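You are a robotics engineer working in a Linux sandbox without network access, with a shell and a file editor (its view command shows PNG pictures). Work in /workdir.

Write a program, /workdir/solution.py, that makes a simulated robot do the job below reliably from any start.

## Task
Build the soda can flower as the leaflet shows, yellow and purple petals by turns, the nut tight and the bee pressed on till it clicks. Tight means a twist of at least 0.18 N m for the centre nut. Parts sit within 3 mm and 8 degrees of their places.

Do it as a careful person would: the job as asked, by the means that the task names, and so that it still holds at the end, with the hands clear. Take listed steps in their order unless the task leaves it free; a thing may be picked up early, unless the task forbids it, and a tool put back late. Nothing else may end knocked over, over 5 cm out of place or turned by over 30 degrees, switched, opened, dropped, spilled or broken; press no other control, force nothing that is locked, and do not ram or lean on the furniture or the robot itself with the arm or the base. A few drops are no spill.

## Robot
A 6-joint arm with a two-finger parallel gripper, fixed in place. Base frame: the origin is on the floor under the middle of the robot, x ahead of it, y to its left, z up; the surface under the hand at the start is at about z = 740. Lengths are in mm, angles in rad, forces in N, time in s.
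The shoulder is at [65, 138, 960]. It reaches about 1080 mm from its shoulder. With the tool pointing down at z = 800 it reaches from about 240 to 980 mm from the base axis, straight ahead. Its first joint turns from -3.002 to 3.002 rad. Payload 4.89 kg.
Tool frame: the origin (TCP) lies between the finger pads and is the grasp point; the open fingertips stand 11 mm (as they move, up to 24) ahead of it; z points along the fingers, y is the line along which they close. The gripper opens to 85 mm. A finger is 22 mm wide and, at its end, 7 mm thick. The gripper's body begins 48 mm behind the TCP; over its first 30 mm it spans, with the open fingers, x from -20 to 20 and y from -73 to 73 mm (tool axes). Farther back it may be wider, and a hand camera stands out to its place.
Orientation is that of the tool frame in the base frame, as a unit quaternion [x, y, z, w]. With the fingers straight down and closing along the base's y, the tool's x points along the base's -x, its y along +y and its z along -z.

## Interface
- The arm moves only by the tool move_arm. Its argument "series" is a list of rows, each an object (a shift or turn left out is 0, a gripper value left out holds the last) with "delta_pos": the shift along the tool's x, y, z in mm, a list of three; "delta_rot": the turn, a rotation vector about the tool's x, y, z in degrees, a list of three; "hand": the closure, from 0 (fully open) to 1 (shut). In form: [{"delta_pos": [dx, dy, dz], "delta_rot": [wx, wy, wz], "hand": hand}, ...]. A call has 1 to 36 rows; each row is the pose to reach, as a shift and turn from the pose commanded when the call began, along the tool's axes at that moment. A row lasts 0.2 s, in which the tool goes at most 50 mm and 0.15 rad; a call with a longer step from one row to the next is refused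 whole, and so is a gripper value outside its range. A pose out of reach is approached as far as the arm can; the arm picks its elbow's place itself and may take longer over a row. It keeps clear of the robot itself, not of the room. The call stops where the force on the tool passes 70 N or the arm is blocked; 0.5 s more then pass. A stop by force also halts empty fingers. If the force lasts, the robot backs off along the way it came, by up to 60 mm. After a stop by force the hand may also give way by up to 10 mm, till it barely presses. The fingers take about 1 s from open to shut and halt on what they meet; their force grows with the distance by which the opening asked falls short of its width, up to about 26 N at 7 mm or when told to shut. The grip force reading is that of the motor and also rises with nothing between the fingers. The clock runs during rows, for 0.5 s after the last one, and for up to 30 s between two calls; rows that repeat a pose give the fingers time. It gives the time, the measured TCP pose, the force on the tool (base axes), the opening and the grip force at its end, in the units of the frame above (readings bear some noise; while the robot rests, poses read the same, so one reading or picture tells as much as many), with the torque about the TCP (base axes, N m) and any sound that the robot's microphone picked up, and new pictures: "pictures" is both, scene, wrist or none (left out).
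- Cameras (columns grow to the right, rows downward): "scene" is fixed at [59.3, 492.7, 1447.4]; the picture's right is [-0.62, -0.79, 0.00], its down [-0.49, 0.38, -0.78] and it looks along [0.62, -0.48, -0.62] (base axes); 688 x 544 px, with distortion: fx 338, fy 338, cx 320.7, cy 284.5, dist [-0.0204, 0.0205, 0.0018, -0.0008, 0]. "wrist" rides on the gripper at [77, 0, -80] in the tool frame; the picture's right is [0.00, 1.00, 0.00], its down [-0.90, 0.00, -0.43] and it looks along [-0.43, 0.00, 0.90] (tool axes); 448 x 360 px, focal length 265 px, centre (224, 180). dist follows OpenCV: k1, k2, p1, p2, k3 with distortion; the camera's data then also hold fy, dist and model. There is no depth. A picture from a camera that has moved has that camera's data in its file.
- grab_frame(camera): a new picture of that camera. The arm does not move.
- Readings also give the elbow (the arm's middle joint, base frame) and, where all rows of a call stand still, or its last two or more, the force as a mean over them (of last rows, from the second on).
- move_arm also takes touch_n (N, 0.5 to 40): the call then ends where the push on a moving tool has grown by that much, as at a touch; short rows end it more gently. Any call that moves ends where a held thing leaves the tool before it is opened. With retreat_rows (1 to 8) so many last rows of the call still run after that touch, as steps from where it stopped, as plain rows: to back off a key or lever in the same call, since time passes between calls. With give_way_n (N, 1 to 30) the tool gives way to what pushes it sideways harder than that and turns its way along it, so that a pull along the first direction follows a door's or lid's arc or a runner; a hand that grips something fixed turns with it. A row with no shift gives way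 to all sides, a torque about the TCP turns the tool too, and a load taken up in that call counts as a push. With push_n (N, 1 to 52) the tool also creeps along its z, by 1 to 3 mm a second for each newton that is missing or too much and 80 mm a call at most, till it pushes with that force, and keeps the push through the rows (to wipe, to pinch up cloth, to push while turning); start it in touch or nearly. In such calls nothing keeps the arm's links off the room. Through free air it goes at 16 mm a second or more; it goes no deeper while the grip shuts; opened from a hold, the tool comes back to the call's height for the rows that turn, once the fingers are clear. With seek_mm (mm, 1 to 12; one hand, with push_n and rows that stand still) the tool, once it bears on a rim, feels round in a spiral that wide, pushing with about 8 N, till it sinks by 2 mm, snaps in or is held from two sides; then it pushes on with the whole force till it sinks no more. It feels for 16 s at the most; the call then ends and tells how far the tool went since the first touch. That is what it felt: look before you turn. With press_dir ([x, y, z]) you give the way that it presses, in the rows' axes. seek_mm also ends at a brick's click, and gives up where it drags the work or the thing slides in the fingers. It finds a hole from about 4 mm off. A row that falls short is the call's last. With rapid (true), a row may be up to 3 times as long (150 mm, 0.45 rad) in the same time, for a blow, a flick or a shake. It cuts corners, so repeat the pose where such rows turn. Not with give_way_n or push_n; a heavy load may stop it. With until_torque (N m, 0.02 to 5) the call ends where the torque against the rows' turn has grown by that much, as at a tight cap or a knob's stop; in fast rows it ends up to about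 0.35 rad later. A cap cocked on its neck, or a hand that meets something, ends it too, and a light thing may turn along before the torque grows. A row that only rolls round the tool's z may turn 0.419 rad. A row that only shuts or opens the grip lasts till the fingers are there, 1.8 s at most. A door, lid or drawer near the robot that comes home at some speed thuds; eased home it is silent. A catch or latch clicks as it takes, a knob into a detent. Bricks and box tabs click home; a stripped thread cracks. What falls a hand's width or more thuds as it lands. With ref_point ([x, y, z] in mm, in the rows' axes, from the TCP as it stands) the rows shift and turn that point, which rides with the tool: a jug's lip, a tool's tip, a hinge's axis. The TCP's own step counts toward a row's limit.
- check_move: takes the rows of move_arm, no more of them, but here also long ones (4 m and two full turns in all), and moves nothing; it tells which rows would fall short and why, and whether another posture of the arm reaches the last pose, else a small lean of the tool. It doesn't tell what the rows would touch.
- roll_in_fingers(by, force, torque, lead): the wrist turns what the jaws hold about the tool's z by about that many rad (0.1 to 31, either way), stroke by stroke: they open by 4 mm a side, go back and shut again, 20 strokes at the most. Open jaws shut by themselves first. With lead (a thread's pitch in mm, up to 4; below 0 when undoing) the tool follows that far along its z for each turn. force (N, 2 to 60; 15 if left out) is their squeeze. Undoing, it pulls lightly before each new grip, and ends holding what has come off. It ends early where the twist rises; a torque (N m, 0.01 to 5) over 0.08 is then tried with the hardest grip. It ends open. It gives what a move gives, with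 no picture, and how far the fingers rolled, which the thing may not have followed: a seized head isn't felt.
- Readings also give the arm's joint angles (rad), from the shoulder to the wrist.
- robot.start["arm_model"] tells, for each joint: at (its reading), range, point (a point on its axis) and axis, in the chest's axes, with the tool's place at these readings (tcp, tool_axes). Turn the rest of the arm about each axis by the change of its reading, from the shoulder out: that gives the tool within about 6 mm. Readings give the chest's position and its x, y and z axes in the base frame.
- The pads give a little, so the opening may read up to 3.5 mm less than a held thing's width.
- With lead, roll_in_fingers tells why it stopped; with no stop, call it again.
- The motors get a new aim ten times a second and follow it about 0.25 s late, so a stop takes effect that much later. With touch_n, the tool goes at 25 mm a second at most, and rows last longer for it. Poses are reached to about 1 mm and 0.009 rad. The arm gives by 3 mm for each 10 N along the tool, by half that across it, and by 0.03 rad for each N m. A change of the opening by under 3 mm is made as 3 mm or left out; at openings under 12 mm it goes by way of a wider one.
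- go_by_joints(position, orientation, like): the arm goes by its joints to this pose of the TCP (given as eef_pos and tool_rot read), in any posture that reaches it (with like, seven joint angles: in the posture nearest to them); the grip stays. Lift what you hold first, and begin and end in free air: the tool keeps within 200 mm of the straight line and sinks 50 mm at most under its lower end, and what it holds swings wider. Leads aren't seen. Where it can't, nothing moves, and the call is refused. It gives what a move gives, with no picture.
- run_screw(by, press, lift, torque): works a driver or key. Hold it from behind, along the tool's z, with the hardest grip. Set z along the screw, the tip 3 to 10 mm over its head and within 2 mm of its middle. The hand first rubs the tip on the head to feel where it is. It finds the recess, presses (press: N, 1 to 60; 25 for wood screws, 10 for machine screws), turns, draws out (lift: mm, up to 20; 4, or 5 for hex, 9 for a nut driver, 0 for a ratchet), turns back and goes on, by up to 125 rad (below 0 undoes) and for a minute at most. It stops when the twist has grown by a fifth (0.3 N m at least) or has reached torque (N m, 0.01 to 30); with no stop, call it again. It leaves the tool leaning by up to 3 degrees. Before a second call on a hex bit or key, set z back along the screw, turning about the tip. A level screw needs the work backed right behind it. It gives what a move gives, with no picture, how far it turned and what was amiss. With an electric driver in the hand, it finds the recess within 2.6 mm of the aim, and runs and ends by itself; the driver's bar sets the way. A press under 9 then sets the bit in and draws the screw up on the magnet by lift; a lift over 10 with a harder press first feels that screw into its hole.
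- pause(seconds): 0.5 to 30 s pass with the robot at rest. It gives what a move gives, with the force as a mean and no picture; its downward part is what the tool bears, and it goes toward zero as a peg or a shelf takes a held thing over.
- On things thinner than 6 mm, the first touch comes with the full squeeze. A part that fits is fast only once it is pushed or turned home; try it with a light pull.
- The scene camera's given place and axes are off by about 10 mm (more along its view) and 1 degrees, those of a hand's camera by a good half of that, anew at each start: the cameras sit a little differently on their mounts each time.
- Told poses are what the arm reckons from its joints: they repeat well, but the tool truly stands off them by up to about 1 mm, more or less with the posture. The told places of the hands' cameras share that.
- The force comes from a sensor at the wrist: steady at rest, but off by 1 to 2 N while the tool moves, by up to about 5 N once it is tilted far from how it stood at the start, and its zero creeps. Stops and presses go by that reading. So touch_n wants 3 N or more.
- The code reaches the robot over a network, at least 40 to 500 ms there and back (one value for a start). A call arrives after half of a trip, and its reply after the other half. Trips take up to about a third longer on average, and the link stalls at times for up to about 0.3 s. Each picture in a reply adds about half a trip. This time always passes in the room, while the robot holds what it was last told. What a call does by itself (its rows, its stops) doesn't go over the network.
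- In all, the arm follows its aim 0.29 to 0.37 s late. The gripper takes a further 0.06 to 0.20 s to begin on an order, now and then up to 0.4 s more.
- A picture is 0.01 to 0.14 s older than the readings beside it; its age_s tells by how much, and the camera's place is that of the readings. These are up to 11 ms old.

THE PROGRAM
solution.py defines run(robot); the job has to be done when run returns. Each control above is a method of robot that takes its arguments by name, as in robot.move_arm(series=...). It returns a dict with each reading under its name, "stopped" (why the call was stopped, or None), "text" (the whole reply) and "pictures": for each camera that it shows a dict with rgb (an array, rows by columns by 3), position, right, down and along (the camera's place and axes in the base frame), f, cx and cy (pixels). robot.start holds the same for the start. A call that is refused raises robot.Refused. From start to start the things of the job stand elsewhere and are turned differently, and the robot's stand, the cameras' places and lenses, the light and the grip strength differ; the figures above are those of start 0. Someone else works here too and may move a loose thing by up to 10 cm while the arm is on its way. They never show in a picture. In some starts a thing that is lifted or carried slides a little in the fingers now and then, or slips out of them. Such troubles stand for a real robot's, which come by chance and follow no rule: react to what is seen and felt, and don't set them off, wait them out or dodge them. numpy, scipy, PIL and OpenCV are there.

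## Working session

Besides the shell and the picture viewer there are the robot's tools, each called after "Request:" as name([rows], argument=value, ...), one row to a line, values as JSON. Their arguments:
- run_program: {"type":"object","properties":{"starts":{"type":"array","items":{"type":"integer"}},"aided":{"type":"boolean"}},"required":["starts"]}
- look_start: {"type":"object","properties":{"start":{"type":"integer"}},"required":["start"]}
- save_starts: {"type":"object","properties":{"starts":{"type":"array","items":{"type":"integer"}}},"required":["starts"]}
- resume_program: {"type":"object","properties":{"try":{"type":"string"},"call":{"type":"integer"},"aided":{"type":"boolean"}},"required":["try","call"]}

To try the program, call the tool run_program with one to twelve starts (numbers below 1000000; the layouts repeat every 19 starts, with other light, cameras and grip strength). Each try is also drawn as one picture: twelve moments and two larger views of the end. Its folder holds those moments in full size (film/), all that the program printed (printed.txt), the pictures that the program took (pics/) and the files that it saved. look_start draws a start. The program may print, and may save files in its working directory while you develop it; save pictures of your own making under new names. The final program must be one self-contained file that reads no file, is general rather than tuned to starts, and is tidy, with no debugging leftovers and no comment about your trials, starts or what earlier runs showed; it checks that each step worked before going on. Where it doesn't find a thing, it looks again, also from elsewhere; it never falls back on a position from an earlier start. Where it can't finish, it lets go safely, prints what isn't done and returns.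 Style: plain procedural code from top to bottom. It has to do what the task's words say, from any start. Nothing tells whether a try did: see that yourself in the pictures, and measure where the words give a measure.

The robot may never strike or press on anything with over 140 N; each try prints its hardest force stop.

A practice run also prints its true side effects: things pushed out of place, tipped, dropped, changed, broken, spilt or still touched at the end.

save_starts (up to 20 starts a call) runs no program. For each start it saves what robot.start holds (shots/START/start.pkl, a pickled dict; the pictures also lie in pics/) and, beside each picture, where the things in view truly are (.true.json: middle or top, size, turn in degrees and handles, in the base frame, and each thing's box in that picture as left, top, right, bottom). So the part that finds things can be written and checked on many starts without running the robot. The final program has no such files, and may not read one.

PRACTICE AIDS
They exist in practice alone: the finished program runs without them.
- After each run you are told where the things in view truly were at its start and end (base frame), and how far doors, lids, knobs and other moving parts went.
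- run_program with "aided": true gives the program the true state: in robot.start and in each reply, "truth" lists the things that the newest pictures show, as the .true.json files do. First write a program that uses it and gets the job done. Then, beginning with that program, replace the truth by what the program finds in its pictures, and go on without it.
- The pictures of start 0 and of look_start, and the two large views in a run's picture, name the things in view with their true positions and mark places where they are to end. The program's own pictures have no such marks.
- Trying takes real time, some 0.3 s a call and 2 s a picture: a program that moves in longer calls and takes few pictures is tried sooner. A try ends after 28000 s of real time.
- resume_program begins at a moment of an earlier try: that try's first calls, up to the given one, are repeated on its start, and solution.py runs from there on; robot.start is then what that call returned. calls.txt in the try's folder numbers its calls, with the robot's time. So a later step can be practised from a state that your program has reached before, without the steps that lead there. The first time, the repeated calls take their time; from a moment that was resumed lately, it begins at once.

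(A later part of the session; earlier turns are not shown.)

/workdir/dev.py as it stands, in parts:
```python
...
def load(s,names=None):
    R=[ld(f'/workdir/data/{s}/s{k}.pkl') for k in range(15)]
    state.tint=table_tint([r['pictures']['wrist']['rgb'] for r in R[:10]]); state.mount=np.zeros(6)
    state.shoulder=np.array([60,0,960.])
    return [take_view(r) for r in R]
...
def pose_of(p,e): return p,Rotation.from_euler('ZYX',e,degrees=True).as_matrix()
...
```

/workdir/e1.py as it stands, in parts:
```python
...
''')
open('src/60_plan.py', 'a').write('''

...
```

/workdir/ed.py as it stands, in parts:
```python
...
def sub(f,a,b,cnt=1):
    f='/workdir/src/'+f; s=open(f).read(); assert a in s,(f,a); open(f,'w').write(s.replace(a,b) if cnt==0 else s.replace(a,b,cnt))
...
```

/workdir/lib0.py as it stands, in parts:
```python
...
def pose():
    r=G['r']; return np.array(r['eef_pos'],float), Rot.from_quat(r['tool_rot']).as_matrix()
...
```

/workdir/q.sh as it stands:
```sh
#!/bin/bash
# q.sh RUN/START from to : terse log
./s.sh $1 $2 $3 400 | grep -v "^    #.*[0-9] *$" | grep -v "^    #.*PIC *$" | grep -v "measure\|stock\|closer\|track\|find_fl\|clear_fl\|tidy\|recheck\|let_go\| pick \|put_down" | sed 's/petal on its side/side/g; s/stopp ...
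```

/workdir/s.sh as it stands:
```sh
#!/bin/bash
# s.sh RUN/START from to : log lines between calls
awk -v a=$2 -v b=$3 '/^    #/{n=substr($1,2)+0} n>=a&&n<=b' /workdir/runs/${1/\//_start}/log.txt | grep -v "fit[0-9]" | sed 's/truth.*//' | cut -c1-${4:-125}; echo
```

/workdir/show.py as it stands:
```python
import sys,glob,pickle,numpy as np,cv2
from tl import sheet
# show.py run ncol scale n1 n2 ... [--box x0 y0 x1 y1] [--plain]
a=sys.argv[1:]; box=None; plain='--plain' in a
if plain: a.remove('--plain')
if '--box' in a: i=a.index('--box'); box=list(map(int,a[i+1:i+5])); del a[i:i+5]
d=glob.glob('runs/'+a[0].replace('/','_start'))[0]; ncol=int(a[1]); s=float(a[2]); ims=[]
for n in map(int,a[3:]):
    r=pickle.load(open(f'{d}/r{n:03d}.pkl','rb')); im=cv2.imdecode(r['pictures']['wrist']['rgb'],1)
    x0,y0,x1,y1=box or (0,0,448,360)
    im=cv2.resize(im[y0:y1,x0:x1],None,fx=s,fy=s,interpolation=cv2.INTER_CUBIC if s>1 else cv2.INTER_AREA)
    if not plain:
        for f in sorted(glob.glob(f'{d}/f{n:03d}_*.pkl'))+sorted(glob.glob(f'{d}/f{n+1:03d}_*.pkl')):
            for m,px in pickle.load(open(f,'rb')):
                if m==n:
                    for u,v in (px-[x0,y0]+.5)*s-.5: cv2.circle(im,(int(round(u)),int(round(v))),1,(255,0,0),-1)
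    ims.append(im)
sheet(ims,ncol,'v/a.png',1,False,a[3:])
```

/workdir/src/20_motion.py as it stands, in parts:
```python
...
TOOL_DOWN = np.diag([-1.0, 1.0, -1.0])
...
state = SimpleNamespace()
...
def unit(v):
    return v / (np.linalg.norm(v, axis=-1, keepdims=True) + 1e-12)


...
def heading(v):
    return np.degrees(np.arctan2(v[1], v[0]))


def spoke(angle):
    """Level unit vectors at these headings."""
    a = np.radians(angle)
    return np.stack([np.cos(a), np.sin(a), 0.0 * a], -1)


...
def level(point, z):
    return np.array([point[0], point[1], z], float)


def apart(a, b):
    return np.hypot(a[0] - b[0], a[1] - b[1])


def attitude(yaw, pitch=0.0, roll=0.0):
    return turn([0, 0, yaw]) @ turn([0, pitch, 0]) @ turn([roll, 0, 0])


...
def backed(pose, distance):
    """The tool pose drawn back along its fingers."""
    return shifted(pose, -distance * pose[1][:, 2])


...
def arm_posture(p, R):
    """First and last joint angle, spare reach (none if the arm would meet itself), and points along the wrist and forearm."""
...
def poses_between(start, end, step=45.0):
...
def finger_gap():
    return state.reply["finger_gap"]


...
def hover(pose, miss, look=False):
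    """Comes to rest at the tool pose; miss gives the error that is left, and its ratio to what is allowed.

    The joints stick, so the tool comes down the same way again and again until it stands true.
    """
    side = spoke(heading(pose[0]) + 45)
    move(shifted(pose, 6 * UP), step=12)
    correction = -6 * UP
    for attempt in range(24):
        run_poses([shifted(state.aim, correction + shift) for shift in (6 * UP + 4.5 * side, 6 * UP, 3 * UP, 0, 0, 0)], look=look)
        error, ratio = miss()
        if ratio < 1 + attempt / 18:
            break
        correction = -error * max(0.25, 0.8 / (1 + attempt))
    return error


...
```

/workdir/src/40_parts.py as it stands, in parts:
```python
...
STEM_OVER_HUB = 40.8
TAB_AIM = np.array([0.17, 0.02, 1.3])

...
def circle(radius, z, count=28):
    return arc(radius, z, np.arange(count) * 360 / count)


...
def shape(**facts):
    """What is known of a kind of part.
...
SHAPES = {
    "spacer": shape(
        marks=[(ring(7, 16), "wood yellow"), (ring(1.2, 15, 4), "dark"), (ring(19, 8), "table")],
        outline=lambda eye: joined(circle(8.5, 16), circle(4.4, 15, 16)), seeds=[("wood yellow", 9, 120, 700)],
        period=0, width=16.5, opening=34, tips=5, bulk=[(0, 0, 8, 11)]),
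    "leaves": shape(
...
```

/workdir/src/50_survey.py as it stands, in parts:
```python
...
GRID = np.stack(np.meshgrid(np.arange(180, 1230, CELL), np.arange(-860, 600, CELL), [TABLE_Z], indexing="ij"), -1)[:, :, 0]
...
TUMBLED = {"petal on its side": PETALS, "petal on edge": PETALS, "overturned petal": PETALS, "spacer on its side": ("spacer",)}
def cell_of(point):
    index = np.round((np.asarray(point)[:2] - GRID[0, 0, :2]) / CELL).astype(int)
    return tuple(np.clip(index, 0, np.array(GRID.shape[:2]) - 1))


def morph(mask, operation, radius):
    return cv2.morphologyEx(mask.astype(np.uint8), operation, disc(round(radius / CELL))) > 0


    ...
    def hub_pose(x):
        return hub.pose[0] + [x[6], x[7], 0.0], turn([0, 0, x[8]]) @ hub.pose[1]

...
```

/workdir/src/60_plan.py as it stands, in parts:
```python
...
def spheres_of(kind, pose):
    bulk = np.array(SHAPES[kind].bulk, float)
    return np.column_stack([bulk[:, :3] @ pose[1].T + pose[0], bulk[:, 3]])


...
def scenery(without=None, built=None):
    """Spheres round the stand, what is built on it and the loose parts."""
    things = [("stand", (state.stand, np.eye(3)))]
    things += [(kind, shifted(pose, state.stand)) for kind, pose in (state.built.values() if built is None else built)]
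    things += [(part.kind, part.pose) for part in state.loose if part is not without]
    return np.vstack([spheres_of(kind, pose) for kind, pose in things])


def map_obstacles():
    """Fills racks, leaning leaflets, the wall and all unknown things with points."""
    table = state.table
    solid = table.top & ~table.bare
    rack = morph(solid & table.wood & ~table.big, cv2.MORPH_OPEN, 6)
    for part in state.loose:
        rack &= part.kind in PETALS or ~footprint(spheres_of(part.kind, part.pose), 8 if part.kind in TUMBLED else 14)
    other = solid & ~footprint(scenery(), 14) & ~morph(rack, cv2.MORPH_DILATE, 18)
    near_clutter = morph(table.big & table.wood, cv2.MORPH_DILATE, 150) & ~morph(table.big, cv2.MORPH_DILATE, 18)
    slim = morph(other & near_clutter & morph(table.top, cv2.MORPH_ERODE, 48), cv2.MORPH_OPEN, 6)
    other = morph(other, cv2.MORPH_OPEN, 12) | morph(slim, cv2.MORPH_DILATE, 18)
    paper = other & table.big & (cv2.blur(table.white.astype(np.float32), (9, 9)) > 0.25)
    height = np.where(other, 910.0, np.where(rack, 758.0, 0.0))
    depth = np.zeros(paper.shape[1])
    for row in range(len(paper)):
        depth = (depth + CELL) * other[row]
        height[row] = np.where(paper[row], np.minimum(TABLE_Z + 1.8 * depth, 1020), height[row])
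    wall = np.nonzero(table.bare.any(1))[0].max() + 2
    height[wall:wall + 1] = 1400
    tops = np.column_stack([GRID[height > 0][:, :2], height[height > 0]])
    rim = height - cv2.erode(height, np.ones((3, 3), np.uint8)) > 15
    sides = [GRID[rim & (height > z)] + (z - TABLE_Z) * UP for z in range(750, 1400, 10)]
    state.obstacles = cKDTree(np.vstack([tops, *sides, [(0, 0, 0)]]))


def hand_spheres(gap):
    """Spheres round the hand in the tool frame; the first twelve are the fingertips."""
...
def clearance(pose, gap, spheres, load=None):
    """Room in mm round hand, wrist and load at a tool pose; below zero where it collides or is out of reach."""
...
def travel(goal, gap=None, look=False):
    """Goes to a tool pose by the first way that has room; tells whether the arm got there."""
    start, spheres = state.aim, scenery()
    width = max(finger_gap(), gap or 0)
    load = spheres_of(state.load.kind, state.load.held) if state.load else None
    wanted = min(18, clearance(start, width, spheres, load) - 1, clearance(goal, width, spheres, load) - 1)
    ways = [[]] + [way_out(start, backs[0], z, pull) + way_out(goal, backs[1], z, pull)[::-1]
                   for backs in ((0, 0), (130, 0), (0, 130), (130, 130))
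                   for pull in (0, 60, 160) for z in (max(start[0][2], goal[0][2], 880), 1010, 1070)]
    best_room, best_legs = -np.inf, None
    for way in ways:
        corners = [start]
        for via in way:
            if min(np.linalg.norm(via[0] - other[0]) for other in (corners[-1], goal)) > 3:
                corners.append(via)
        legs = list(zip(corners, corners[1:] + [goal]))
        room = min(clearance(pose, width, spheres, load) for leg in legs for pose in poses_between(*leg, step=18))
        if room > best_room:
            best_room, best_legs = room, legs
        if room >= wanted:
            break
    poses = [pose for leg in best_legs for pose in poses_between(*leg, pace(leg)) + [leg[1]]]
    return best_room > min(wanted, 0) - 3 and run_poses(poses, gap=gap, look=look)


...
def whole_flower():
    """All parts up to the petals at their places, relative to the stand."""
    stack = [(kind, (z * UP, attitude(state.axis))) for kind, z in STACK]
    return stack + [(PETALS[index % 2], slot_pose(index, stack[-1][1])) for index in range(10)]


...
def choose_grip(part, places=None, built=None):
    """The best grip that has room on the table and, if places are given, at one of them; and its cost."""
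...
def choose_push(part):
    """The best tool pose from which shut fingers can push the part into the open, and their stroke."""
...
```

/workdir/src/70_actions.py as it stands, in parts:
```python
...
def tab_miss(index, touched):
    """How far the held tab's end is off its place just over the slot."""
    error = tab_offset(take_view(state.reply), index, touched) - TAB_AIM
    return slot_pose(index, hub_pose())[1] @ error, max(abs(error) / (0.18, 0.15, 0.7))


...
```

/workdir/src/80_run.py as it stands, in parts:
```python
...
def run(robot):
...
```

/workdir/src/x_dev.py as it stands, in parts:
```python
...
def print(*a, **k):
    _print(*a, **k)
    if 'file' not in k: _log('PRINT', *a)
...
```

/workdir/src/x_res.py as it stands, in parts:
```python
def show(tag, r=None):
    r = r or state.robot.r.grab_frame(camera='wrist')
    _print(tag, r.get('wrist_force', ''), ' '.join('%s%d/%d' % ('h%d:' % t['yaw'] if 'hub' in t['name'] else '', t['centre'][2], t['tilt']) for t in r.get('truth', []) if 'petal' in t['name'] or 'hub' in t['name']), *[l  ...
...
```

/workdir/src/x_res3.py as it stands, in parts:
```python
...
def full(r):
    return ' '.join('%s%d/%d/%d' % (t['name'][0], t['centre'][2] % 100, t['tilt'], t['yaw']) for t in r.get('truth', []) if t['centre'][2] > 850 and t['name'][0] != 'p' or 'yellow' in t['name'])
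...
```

```bash
cd /workdir && cat t94.py | head -20; cat > t102.py <<'E'
from dev import *
def load_ck(p):
    for k,v in pickle.load(open('runs/'+p,'rb')).items(): setattr(state,k,v)
def draw(marks=(),box=(250,1150,-700,480),s=1.0,name='v/a.png'):
    x0,x1,y0,y1=box; im=np.full((int((x1-x0)*s),int((y1-y0)*s),3),255,np.uint8)
    px=lambda p:(int((y1-p[1])*s),int((x1-p[0])*s))
    for p in GRID[state.table.bare]: cv2.circle(im,px(p),int(3*s)+1,(200,235,200),-1)
    P=state.obstacles.data; P=P[np.argsort(P[:,2])]
    for p in P: c=int(np.clip((p[2]-740)/280,0,1)*255); cv2.circle(im,px(p),int(3*s),(255-c,80,c),-1)
    for q in scenery(): cv2.circle(im,px(q),int(q[3]*s),(0,0,0),1)
    for p,r in marks: cv2.circle(im,px(p),int(r*s),(0,140,255),1)
    cv2.imwrite(name,im); return im
if __name__=='__main__':
    load_ck('068_start78/ck776.pkl')
    part=[p for p in state.loose if p.kind in TUMBLED][0]
    print(part.pose[0],state.stand)
    state.reply={'finger_gap':85}
    tool,stroke=choose_push(part); print(tool[0],Rotation.from_matrix(tool[1]@TOOL_DOWN).as_euler('ZYX',degrees=True),stroke)
    p,R=pose_of(np.array([857.3,-65.9,917.7]),[-120,-34,2]); R=R@TOOL_DOWN
    print(clearance((p,R),0,scenery()),clearance((p,R),85,scenery()),arm_posture(p,R))
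    b=hand_spheres(0)
    draw([(p+R@q[:3],q[3]) for q in b]+[(q,60) for q in arm_posture(p,R)[3]],s=0.7)
E
python3 t102.py; python3 - <<'E'
import cv2,glob,numpy as np
f=sorted(glob.glob('/workdir/runs/068_start78/film/*.png')); print(f[-3:])
a=cv2.imread('/workdir/v/a.png'); b=cv2.imread('/workdir/runs/068_start78/film.png')[600:,:640]
c=np.full((a.shape[0],a.shape[1]+640,3),255,np.uint8); c[:,:a.shape[1]]=a; c[:b.shape[0],a.shape[1]:]=b; cv2.imwrite('/workdir/v/a.png',c)
E
grep -n "^ *777" runs/068_start78/calls.txt | cut -c1-300
```

```text
from dev import *
def load_ck(d,n):
    f=sorted(g for g in glob.glob(f'runs/{d.replace("/","_start")}/ck*.pkl') if int(re.search(r'ck(\d+)',g).group(1))>=n)
    vars(state).update(pickle.load(open(min(f,key=lambda g:int(re.search(r'ck(\d+)',g).group(1))),'rb')))
def cover(view,spheres):
    view=SimpleNamespace(**{**vars(view),'labels':view.labels.copy()})
    for sphere in spheres:
        depth=(sphere[:3]-view.eye)@view.axes[:,2]
        if depth>40: cv2.circle(view.labels,[int(v+.5) for v in project(view,sphere[:3])],int(view.f*sphere[3]/depth+.5),HIDDEN,-1)
    return view
def stray(views,dbg=True):
    hub=hub_pose()
    known=[(*compose(slot_pose(i,hub),(z*UP,np.eye(3)))[0],7.5) for i in range(10) if i in state.built for z in (3,9,15)]
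    if 'nut' in state.built: known+=[(*(hub[0]+z*UP),17) for z in (32,38)]
    masked=[cover(v,np.array(known)) for v in views]
    spots=np.array([hub[0]+(x,y,z) for x in range(-66,67,2) for y in range(-66,67,2) for z in range(20,42,2) if 14<np.hypot(x,y)<66])
    ball=np.vstack([np.eye(3),-np.eye(3),[0*UP]])*4.5
    sc=sum(among(labels_at(v,spots[:,None]+ball),'brown black').mean(1)+0.4*(labels_at(v,spots[:,None]+ball)==HIDDEN).mean(1) for v in masked)/len(views)
    turns=np.array([attitude(y,p,s*r) for y in range(0,360,6) for p in range(-36,20,8) for r in range(30,151,20) for s in (-1,1)])
    out=[]
[ 826.18072437 -108.0754975   746.57729495] [ 770.00657173 -178.43581642  740.        ]
[ 845.72683154 -118.08722349  768.96898986] [-1.20000000e+02 -3.50000000e+01  2.54444375e-14] [-58.66318993 101.60762549   0.        ]
16.156473430765605 31.48215630650563 (np.float64(-5.230733918574094), np.float64(118.04364407051564), np.float64(38.46889819562841), array([[ 917.60695137,   55.44606023, 1118.20487595],
       [ 820.86943781,   64.30218675, 1141.94139828],
       [ 814.48776408,   -5.406308  , 1141.94139828],
       [ 808.69867434,  -68.64187109, 1141.94139828]]))
['/workdir/runs/068_start78/film/09_1437s.png', '/workdir/runs/068_start78/film/10_1772s.png', '/workdir/runs/068_start78/film/11_2138s.png']
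777:777 1866.1 s move_arm
```

View /workdir/v/a.png

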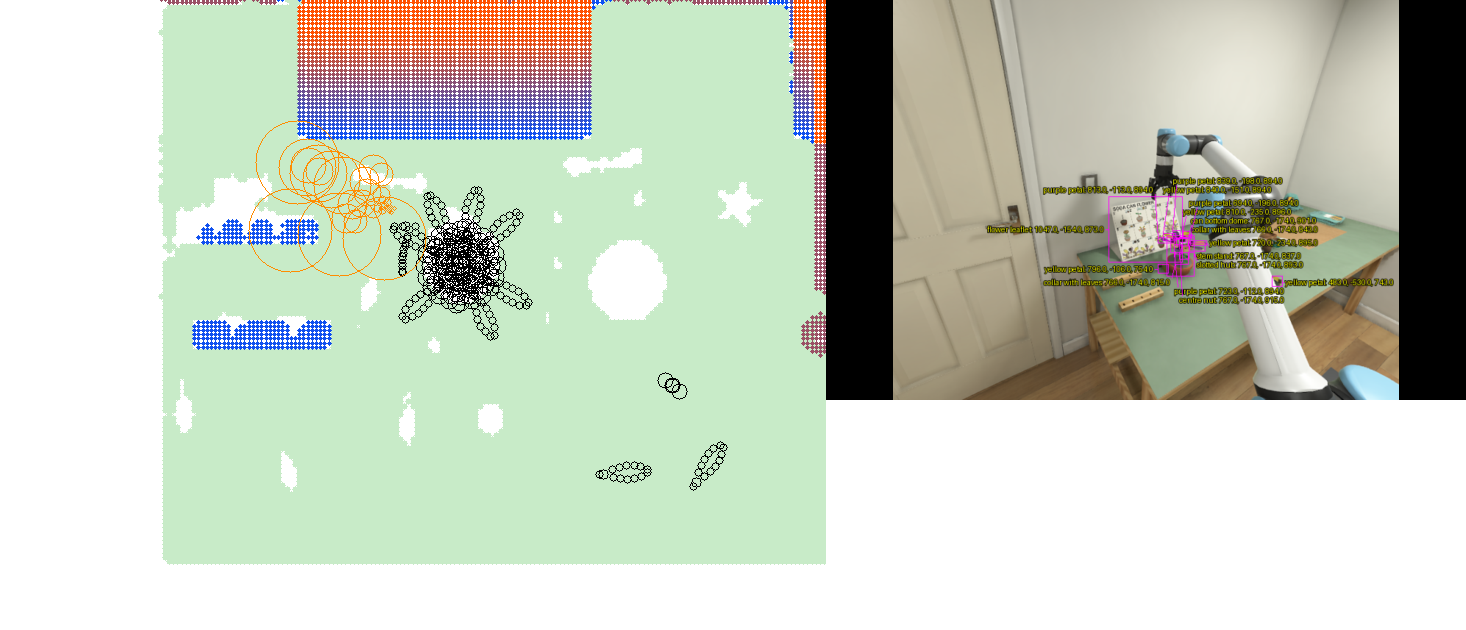

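```bash
cd /workdir && cat > t103.py <<'E'
from t102 import *
import t102,dev
load_ck('068_start78/ck776.pkl')
part=[p for p in state.loose if p.kind in TUMBLED][0]
state.reply={'finger_gap':85}
tool,stroke=choose_push(part)
def rp(poses,**k):
    for i,q in enumerate(poses):
        if i>24: print(i+1,q[0].round(0),Rotation.from_matrix(q[1]@TOOL_DOWN).as_euler('ZYX',degrees=True).round(0),'%.1f %.1f'%(clearance(q,0,scenery()),clearance(q,85,scenery())),np.round(arm_posture(*q)[:3]))
dev.run_poses=rp
travel(backed(tool,70),0)
print(hub_pose()[0],heading(hub_pose()[1][:,0]),[k for k in state.built])
E
python3 t103.py; ./s.sh 068/78 794 800 150; python3 show.py 068/78 3 1 795 796 797 --plain
```

```text
26 [ 788.  -90. 1010.] [-113.  -33.   -3.] 83.3 89.7 [ -8. 110.  73.]
27 [ 806.  -77. 1010.] [-120.  -35.    0.] 80.8 93.5 [ -6. 118.  51.]
28 [ 806.  -77. 1010.] [-120.  -35.    0.] 80.8 93.5 [ -6. 118.  51.]
29 [813. -78. 990.] [-120.  -35.    0.] 60.1 76.0 [ -6. 118.  52.]
30 [819. -79. 969.] [-120.  -35.    0.] 39.3 59.0 [ -6. 118.  52.]
31 [826. -79. 949.] [-120.  -35.    0.] 18.7 42.3 [ -6. 118.  52.]
32 [833. -80. 928.] [-120.  -35.    0.] -23.8 26.0 [ -6. 118.  51.]
33 [839. -81. 908.] [-120.  -35.    0.] -8.4 19.5 [ -6. 118.  49.]
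34 [846. -81. 888.] [-120.  -35.    0.] 3.9 21.1 [ -6. 118.  47.]
35 [853. -82. 867.] [-120.  -35.    0.] 16.1 26.1 [ -6. 118.  44.]
36 [859. -83. 847.] [-120.  -35.    0.] 26.8 29.7 [ -6. 118.  41.]
37 [866. -83. 826.] [-120.  -35.    0.] 33.5 33.5 [ -6. 118.  37.]
38 [866. -83. 826.] [-120.  -35.    0.] 33.5 33.5 [ -6. 118.  37.]
[ 770.00657173 -178.43581642  879.02739185] 24.256589377600783 ['spacer52', 'leaves68', 'spacer80', 'leaves96', 'spacer108', 'calyx124', 'hub', 'dome', 'nut', 0, 1, 3, 5, 6, 8, 9]
    #794 1903s move  (747.1 -520.4 1061.4) (0 -8 0) F (-0.4 0.5 -0.1) g 85.1 PIC 
 find_flower
    #795 1906s move  (763.6 -165.4 984.2) (-60 -6 0) F (-0.3 -0.4 -0.4) g 85.1 PIC 
    #796 1911s move  (759.7 -187.7 984.6) (40 -6 0) F (0.2 0.3 -0.6) g 85.1 PIC 
  track False (770.0 -178.4 879.0)(24.3 0.0 0.0) 
    #797 1914s move  (737.5 -165.9 1098.5) (-20 6 -0) F (-0.8 -0.7 -0.4) g 85.1 PIC 
    #798 1917s move  (892.5 -42.5 984.1) (-60 -6 -0) F (-0.6 0.3 -0.4) g 85.1 PIC 
    #799 1921s move  (888.4 -64.1 984.3) (40 -6 0) F (-0.3 -0.2 0.0) g 85.1 PIC 
  track False (899.4 -54.8 879.0)(24.3 0.0 0.0) 
    #800 1923s move  (822.4 -55.2 1086.3) (-0 -6 -0) F (-0.5 -0.1 -0.6) g 85.1 PIC 
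```

View /workdir/v/a.png

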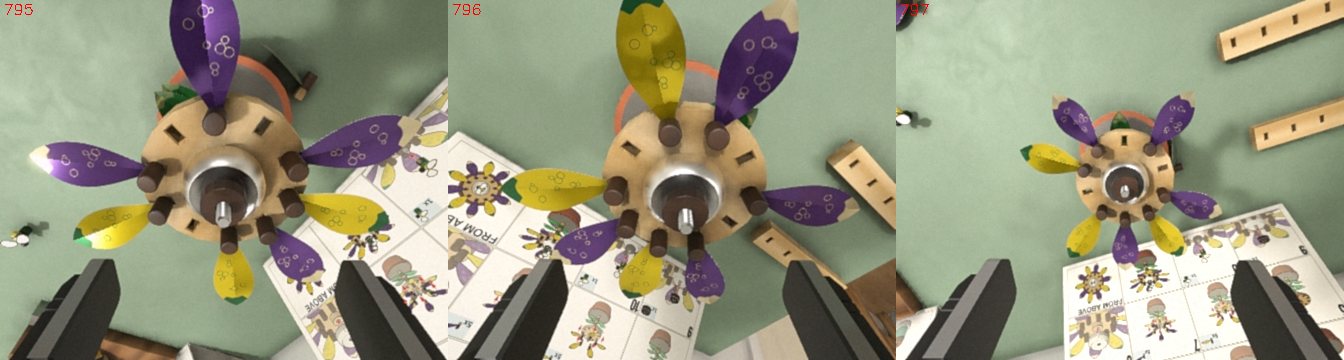

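```bash
cd /workdir && ./q.sh 068/86 163 410 | grep -v "False\|slots\|stray None" | head -60; cat > t104.py <<'E'
from t102 import *
ims=[]
for p in ('068_start76/ck811.pkl','068_start77/ck473.pkl','068_start79/ck861.pkl',sorted(glob.glob('runs/068_start86/ck*.pkl'),key=lambda f:int(f.split('ck')[-1][:-4]))[-1][5:]):
    load_ck(p); x,y=state.stand[:2]
    ims.append(draw(box=(x-130,x+270,y-200,y+200),s=1.0))
cv2.imwrite('v/a.png',np.hstack([cv2.resize(i,(400,400)) for i in ims]))
E
python3 t104.py
```

```text
STEP 0 yellow #163
PRINT Setback: the yellow slipped out of the fingers
 look_afresh
  look_at (593.2 13.3 747.1) side(592.5 11.3 746.8)(166.4 -14.4 91.2)0.85
SHIFT side (592.5 11.3 746.8)(166.4 -14.4 91.2) #192
  resting (455.8 65.8 753.7)(-0.0 13.5 13.0)
PRINT Setback: a part is not where it was left
 look_afresh
  look_at (463.0 92.4 746.6) side(461.9 90.3 746.1)(-25.2 -14.1 -90.9)0.75
SHIFT side (461.9 90.3 746.1)(-25.2 -14.1 -90.9) #228
  resting (461.2 50.9 753.7)(40.0 13.5 -13.0)
PRINT Setback: a part is not where it was left
 look_afresh
  look_at (486.6 34.6 747.4) side(484.5 35.7 746.4)(66.9 -14.1 91.1)0.77
SHIFT side (484.5 35.7 746.4)(66.9 -14.1 91.1) #265
  resting (455.8 65.8 753.7)(-0.0 13.5 13.0)
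  look_at (456.2 65.4 750.0) side(452.2 49.1 746.7)(-2.9 -13.0 90.6)0.67
SHIFT side (452.2 49.1 746.7)(-2.9 -13.0 90.6) #281
  resting (455.8 65.8 753.7)(-0.0 13.5 13.0)
PRINT Setback: a part is not where it was left
 look_afresh
  look_at (463.5 88.2 746.5) side(462.5 86.2 746.2)(-25.0 -13.5 -91.0)0.75
SHIFT side (462.5 86.2 746.2)(-25.0 -13.5 -91.0) #317
  resting (461.2 50.9 753.7)(40.0 13.5 -13.0)
  look_at (461.3 51.5 750.0) side(482.1 36.2 747.3)(54.1 -13.2 86.6)0.37
SHIFT side (482.1 36.2 747.3)(54.1 -13.2 86.6) #332
  resting (455.8 65.8 753.7)(-0.0 13.5 13.0)
  look_at (456.2 65.4 750.0) side(460.4 92.3 748.7)(-23.3 -15.4 -88.3)0.44
SHIFT side (460.4 92.3 748.7)(-23.3 -15.4 -88.3) #348
  resting (461.2 50.9 753.7)(40.0 13.5 -13.0)
  look_at (461.3 51.5 750.0) side(478.8 37.0 746.5)(63.2 -12.1 91.0)0.37
SHIFT side (478.8 37.0 746.5)(63.2 -12.1 91.0) #363
    #369 953s move T (500.9 25.2 765.4) (152 -6 -1) F (-0.2 0.1 0.3) g 19.1  TOUCH
  resting (455.8 65.8 753.7)(-0.0 13.5 13.0)
  look_at (456.2 65.4 750.0) side(451.7 50.0 744.9)(-6.4 -13.2 90.6)0.63
SHIFT side (451.7 50.0 744.9)(-6.4 -13.2 90.6) #379
  resting (455.8 65.8 753.7)(-0.0 13.5 13.0)
  look_at (456.2 65.4 750.0) side(451.3 47.2 746.7)(-3.4 -13.5 90.6)0.64
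SHIFT side (451.3 47.2 746.7)(-3.4 -13.5 90.6) #394
  resting (455.8 65.8 753.7)(-0.0 13.5 13.0)
  look_at (456.2 65.4 750.0) yellow(454.8 67.3 752.2)(-6.1 22.7 0.0)0.91
STEP 0 yellow #409
```

View /workdir/v/a.png

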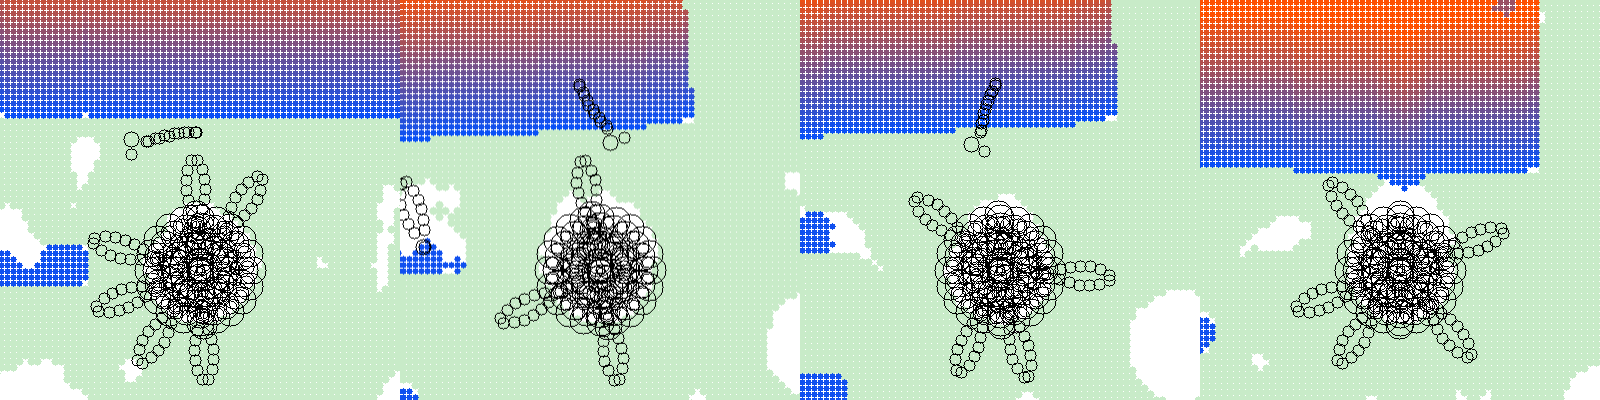

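```bash
cd /workdir && ./q.sh 068/85 670 2000 170 | head -30; ./q.sh 068/82 690 2000 170; python3 - <<'E'
import subprocess,cv2,numpy as np
subprocess.run('python3 show.py 068/82 3 1 605 606 716 --plain',shell=True); a=cv2.imread('v/a.png')
import glob
n=sorted(int(f.split('/r')[-1][:-4]) for f in glob.glob('runs/068_start85/r[0-9]*.pkl'))[-3:]
subprocess.run('python3 show.py 068/85 3 1 %d %d %d --plain'%tuple(n),shell=True); b=cv2.imread('v/a.png')
cv2.imwrite('v/a.png',np.vstack([a,b]))
E
```

```text
  seated nut True
  slots ypypypypyp
  crooked (631.3 -188.5 895.2)(18.3 6.3 2.1) (593.1 -248.8 892.1)(-86.6 7.6 1.4)
 press_petal
    #674 1723s move T (633.1 -188.9 934.8) (-72 0 -0) F (-0.6 0.0 0.8) g 0.0  TOUCH
 press_petal
    #677 1733s move T (593.3 -250.3 934.8) (3 -0 0) F (0.2 0.4 0.7) g 0.0  TOUCH
  slots ypypypypyp
  crooked
STEP bee bee #680
 thread
  held before (0.3 0.0 33.8)(0.1 -0.1 -0.0)
  held after  (0.2 0.2 33.9)(-0.8 0.4 -0.1) 0.65 0.55
  stem (0.1 0.0 194.0)
    #695 1778s move T (590.3 -204.5 959.6) (-122 -1 0) F (-0.4 0.4 0.6) g 47.6  TOUCH
    #698 1782s move  (590.6 -204.6 958.3) (-122 -1 0) F (0.0 1.8 11.3) g 47.6   heard: snap
  slots ypypypypyp
  crooked (590.0 -248.3 895.6)(-86.9 6.3 -2.3)
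 press_petal
    #704 1803s move T (591.1 -249.9 934.8) (-87 -0 -0) F (-0.1 0.3 0.9) g 0.0  TOUCH
  slots ypypypypyp
  crooked (615.0 -167.2 895.0)(54.4 6.8 2.2)
 press_petal
    #709 1819s move T (616.1 -166.8 935.0) (-35 0 -0) F (-0.4 -0.3 1.0) g 0.0  TOUCH
  slots ypypypypyp
  crooked (590.0 -248.1 895.8)(-87.3 5.9 -2.7)
 press_petal
    #714 1836s move T (591.1 -249.5 934.9) (-87 -0 0) F (-0.3 0.1 0.5) g 0.0  TOUCH
PRINT Not done: a petal stands crooked in its slot.

  slots ypypypypyp
  crooked
STEP bee bee #696
 thread
  held before (-0.1 0.0 33.6)(-0.2 0.0 0.0)
  held after  (0.0 -0.2 33.7)(0.8 0.5 0.1) 0.66 0.55
  stem (0.1 0.6 194.0)
    #710 1475s move T (646.9 -179.1 959.7) (-89 -0 0) F (0.8 0.5 1.0) g 47.6  TOUCH
    #713 1478s move  (647.1 -179.2 958.4) (-89 -0 -0) F (-2.0 2.1 11.5) g 47.6   heard: snap
  slots ypypypypyp
  crooked (644.2 -136.1 895.2)(92.6 2.2 2.3)
 press_petal
    #719 1494s move T (645.1 -136.6 934.9) (3 0 -0) F (0.5 0.2 1.0) g 0.0  TOUCH
  slots ypypypypyp
  crooked (671.9 -143.2 895.5)(55.9 6.3 0.2)
 press_petal
    #724 1509s move T (672.2 -141.9 935.2) (56 -0 -0) F (0.5 0.0 0.1) g 0.0  TOUCH
  slots ypypypypyp
  crooked
PRINT The flower is built.
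```

View /workdir/v/a.png

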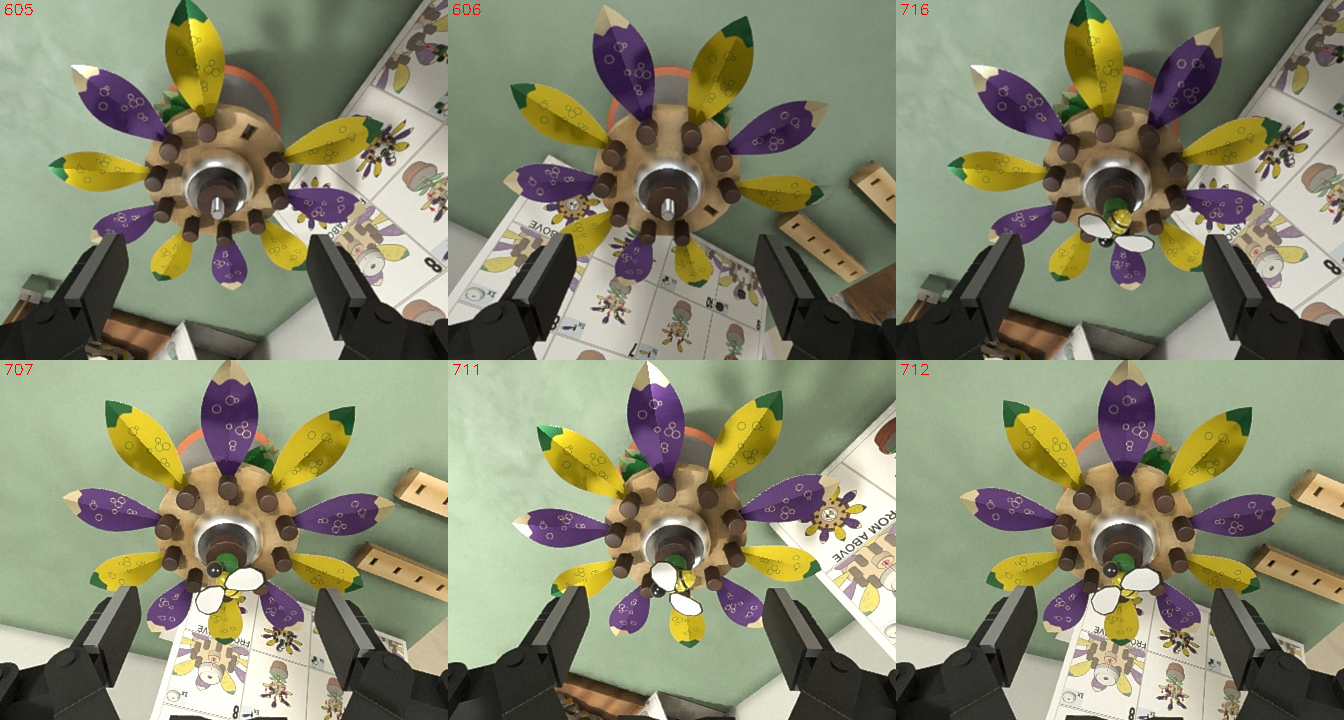

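```bash
cd /workdir && python3 - <<'E'
import cv2
b=cv2.imread('/workdir/runs/068_start82/film.png')[600:]
cv2.imwrite('v/b.png',cv2.resize(b,None,fx=1.4,fy=1.4,interpolation=cv2.INTER_CUBIC))
E
cat runs/068_start82/printed.txt; tail -12 runs/068_start82/log.txt | cut -c1-150
```

```text
Setback: no purple is in sight
The flower is built.
calls 729 time 1522.2
    #723 1505s move  (672.3 -141.1 987.7) (56 -0 -0) F (0.8 -0.3 0.4) g 0.0  
    #724 1509s move T (672.2 -141.9 935.2) (56 -0 -0) F (0.5 0.0 0.1) g 0.0  stopped in row 14: the force on the tool changed by as much as was asked;
    #725 1511s move  (673.8 -141.4 988.0) (56 -0 1) F (0.7 -0.1 -0.2) g 0.0  
 find_flower
    #726 1515s move  (640.2 -167.6 984.6) (-60 -6 -0) F (0.4 -0.2 -0.5) g 85.3 PIC 
    #727 1519s move  (637.0 -189.1 984.4) (40 -6 0) F (0.4 -0.2 -0.7) g 85.3 PIC 
  track True (646.6 -180.5 878.6)(55.8 0.0 0.0) 
  slots ypypypypyp
  crooked
PRINT The flower is built.
    #728 1521s move  (634.4 -190.9 1014.0) (40 -6 0) F (0.6 -0.2 -0.6) g 85.3  
    #729 1522s move  (634.3 -191.0 1060.1) (40 -0 0) F (0.8 -0.3 -0.9) g 85.3  
```

View /workdir/v/b.png

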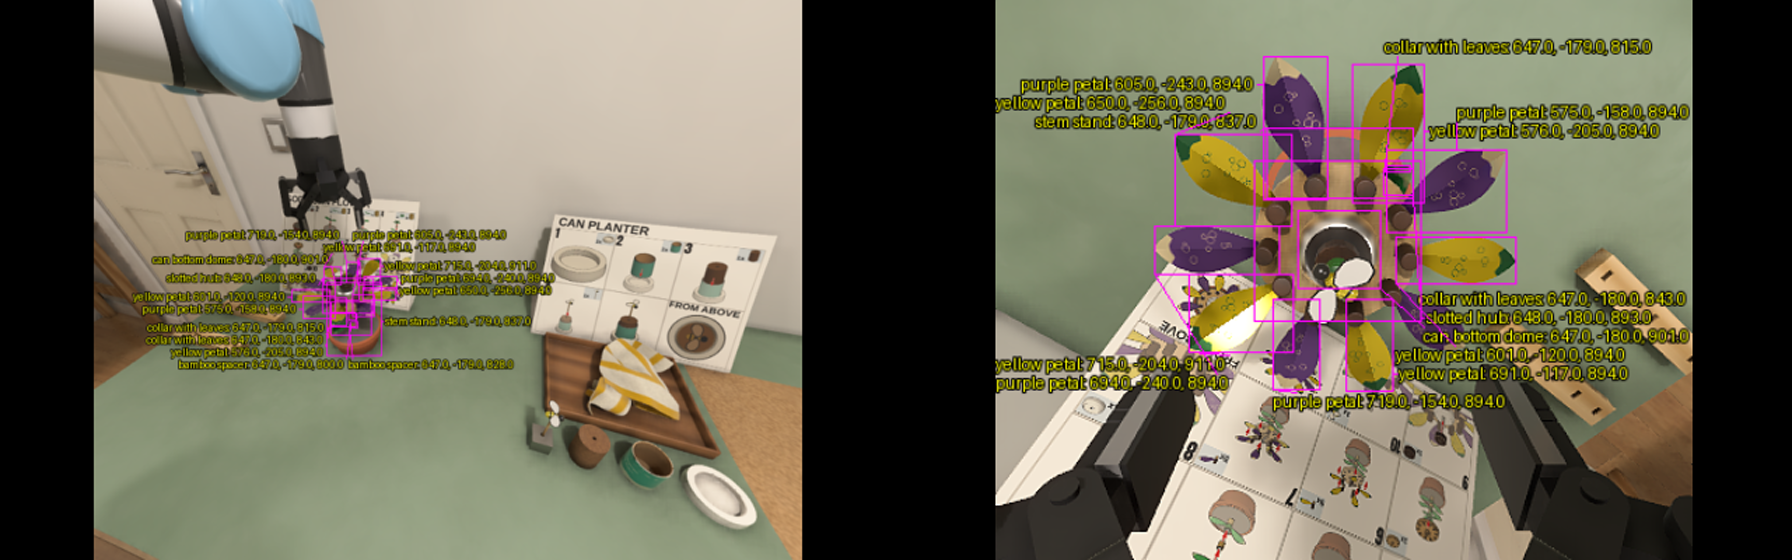

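```bash
cd /workdir && cat ed.py
python3 - <<'E'
from ed import *
sub('src/60_plan.py','''    width = max(finger_gap(), gap or 0)
    load = spheres_of(state.load.kind, state.load.held) if state.load else None
    wanted = min(18, clearance(start, width, spheres, load) - 1, clearance(goal, width, spheres, load) - 1)
''','''    load = spheres_of(state.load.kind, state.load.held) if state.load else None
    gaps = finger_gap(), finger_gap() if gap is None else gap

    def room_at(pose):
        near_start = np.linalg.norm(pose[0] - start[0]) < 250 and abs(gaps[0] - gaps[1]) > 2
        return min(clearance(pose, width, spheres, load) for width in ((gaps[0], np.mean(gaps), gaps[1]) if near_start else gaps[1:]))

    wanted = min(18, room_at(start) - 1, room_at(goal) - 1)
''')
sub('src/60_plan.py','room = min(clearance(pose, width, spheres, load) for leg in legs for pose in poses_between(*leg, step=18))','room = min(room_at(pose) for leg in legs for pose in poses_between(*leg, step=18))')
sub('src/60_plan.py','''    other = morph(other, cv2.MORPH_OPEN, 12) | morph(slim, cv2.MORPH_DILATE, 18)
    paper = other & table.big & (cv2.blur(table.white.astype(np.float32), (9, 9)) > 0.25)
''','''    other = morph(other, cv2.MORPH_OPEN, 12) | morph(slim, cv2.MORPH_DILATE, 18)
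    paper = morph(other & table.big & (cv2.blur(table.white.astype(np.float32), (9, 9)) > 0.25), cv2.MORPH_DILATE, 6)
    other |= paper
''')
sub('src/40_parts.py','TAB_AIM = np.array([0.17, 0.02, 1.3])','TAB_AIM = np.array([0.31, 0.02, 1.3])')
sub('src/70_actions.py','max(abs(error) / (0.18, 0.15, 0.7))','max(abs(error) / (0.09, 0.15, 0.7))')
sub('src/20_motion.py','for attempt in range(24):','for attempt in range(40):')
sub('src/20_motion.py','if ratio < 1 + attempt / 18:','if ratio < 1 + attempt / 35:')
E
cat > t105.py <<'E'
from t102 import *
import dev
def last_ck(d,pred):
    for f in sorted(glob.glob(f'runs/{d}/ck*.pkl'),key=lambda f:int(f.split('ck')[-1][:-4])):
        s=pickle.load(open(f,'rb'))
        if pred(s): return f[5:]
RUNS=['068_start%d'%s for s in range(76,88)]+['062_start%d'%s for s in (71,74,75)]
def setup(d,rng):
    load_ck(last_ck(d,lambda s:'hub' not in s['built'] and len(s['built'])==0 or len(s['built'])==1))
    state.failed=[]; state.load=None; state.reply={'finger_gap':85}; map_obstacles()
    stand=state.stand
    state.loose=[p for p in state.loose if p.kind in ('dome','nut','bee') and apart(p.pose[0],stand)>200]
    W=whole_flower(); state.built={('hub' if k=='hub' else k+str(i)):(k,p) for i,(k,p) in enumerate(W[:7])}
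    return W
def sample(rng,W,rmax=190,kind='petal on its side'):
    for i in range(10): state.built.pop(i,None)
    for i in rng.choice(10,rng.integers(3,9),replace=False): state.built[int(i)]=W[7+i]
    while True:
        p=state.stand+rng.uniform(62,rmax)*spoke(rng.uniform(0,360))
        pose=(level(p,746.3),attitude(rng.uniform(0,360),-13.6,rng.choice([-90,90]))) if kind=='petal on its side' else (level(p,756.8),attitude(rng.uniform(0,360),0,180))
        H=SHAPES[kind].hull@pose[1].T+pose[0]
        if (np.hypot(*(H-state.stand)[:,:2].T)>52+0.25*(H[:,2]-740)).all() and state.obstacles.query(level(p,750))[0]>9 and state.obstacles.query(np.c_[H[:,:2],np.full(len(H),750)])[0].min()>5 and state.table.top[cell_of(p)] and state.obstacles.query(level(p,1500))[0]>0 and not state.table.big[cell_of(p)]:
            return SimpleNamespace(kind=kind,pose=pose,score=1)
def solve(part,rng):
    s=''
    state.failed=[]
    for k in range(5):
        kind=part.kind
        if choose_grip(part)[0]: return s+'G'
        if kind=='petal on its side':
            part.kind='petal on edge'; g=choose_grip(part)[0]; part.kind=kind
            if g: return s+'B'
        push=choose_push(part)
        if push is None: return s+'X'
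        tool,stroke=push; state.failed.append(tool); s+='p'
        part.pose=(part.pose[0]+stroke-18*unit(stroke),part.pose[1])
    return s+'X'
if __name__=='__main__':
    kind=sys.argv[3] if len(sys.argv)>3 else 'petal on its side'
    for d in RUNS[int(sys.argv[1])::2]:
        rng=np.random.default_rng(1); W=setup(d,rng); out=[]; t=time.time()
        for k in range(int(sys.argv[2])):
            part=sample(rng,W,kind=kind); state.loose.append(part); rel=part.pose[0]-state.stand; y=heading(part.pose[1][:,0])
            r=solve(part,rng); state.loose.remove(part)
            out.append(r if 'X' not in r else r+'(%.0f@%.0f,%.0f)'%(np.hypot(*rel[:2]),heading(rel),y))
        print(d[-2:],state.stand[:2].round(),' '.join(out),'%.0fs'%(time.time()-t),flush=True)
E
export OMP_NUM_THREADS=1; (timeout 500 python3 t105.py 0 20 > /tmp/o0 2>&1 & timeout 500 python3 t105.py 1 20 > /tmp/o1 2>&1; wait); cat /tmp/o0 /tmp/o1
```

```text
import re
def sub(f,a,b,cnt=1):
    f='/workdir/src/'+f; s=open(f).read(); assert a in s,(f,a); open(f,'w').write(s.replace(a,b) if cnt==0 else s.replace(a,b,cnt))
def func(f,name,new):
    f='/workdir/src/'+f; s=open(f).read(); i=s.index('\ndef '+name+'(')+1; m=re.search(r'\n\n\n|\Z',s[i:])
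    open(f,'w').write(s[:i]+new.strip('\n')+(s[i+m.start():] or '\n') if new.strip() else s[:i]+s[i+m.end():])
76 [643.  -9.] G B G G B pG B B B B G B G B G pG pG pG B G 2s
78 [ 770. -179.] B B G B pG ppG pB B B B B G G pppppX(136@-10,-81) G G pB G G G 7s
80 [ 691. -144.] B B G B pB G pppX(70@-63,59) G G B B G G B G pB G G G B 7s
82 [ 647. -179.] B G G B G pppppX(97@3,-128) pG B B B pppG G G G B B pX(88@-4,-87) G B B 16s
84 [ 656. -152.] B B G B G G B B G B B B pG pG G pG B G G G 2s
86 [ 854. -118.] B B G B pG G X(70@-63,59) G G B B G G B G pB B G G B 2s
71 [645. -33.] G B G B pG pG B B B B B G G B G G pB G G G 2s
75 [672.  21.] G B G G G B B G G G B pB G B pG G pB G B G 2s
77 [756.  23.] B B G G B pG B B pppppX(87@-1,88) G G G B B pB G B B G G 6s
79 [694. -49.] G B G B pG pB B B B B ppB G G G B B pB G B B 4s
81 [745. -55.] G B G B pB G G B G G G G B B B G G G G G 1s
83 [ 662. -135.] B B G B G B B B B B B G G B G G pB G G G 1s
85 [ 590. -205.] B G B B G pB B B B B B G G B G G pG G G G 2s
87 [475. -98.] B G B B G B B B B B B G G G G pG G B G G 1s
74 [ 761. -118.] B B G B pG pppB pG B B B pB G G G B B pB B B B 9sTraceback (most recent call last):
  File "<stdin>", line 2, in <module>
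  File "/workdir/ed.py", line 3, in sub
    f='/workdir/src/'+f; s=open(f).read(); assert a in s,(f,a); open(f,'w').write(s.replace(a,b) if cnt==0 else s.replace(a,b,cnt))
                           ~~~~^^^
FileNotFoundError: [Errno 2] No such file or directory: '/workdir/src/src/60_plan.py'
```

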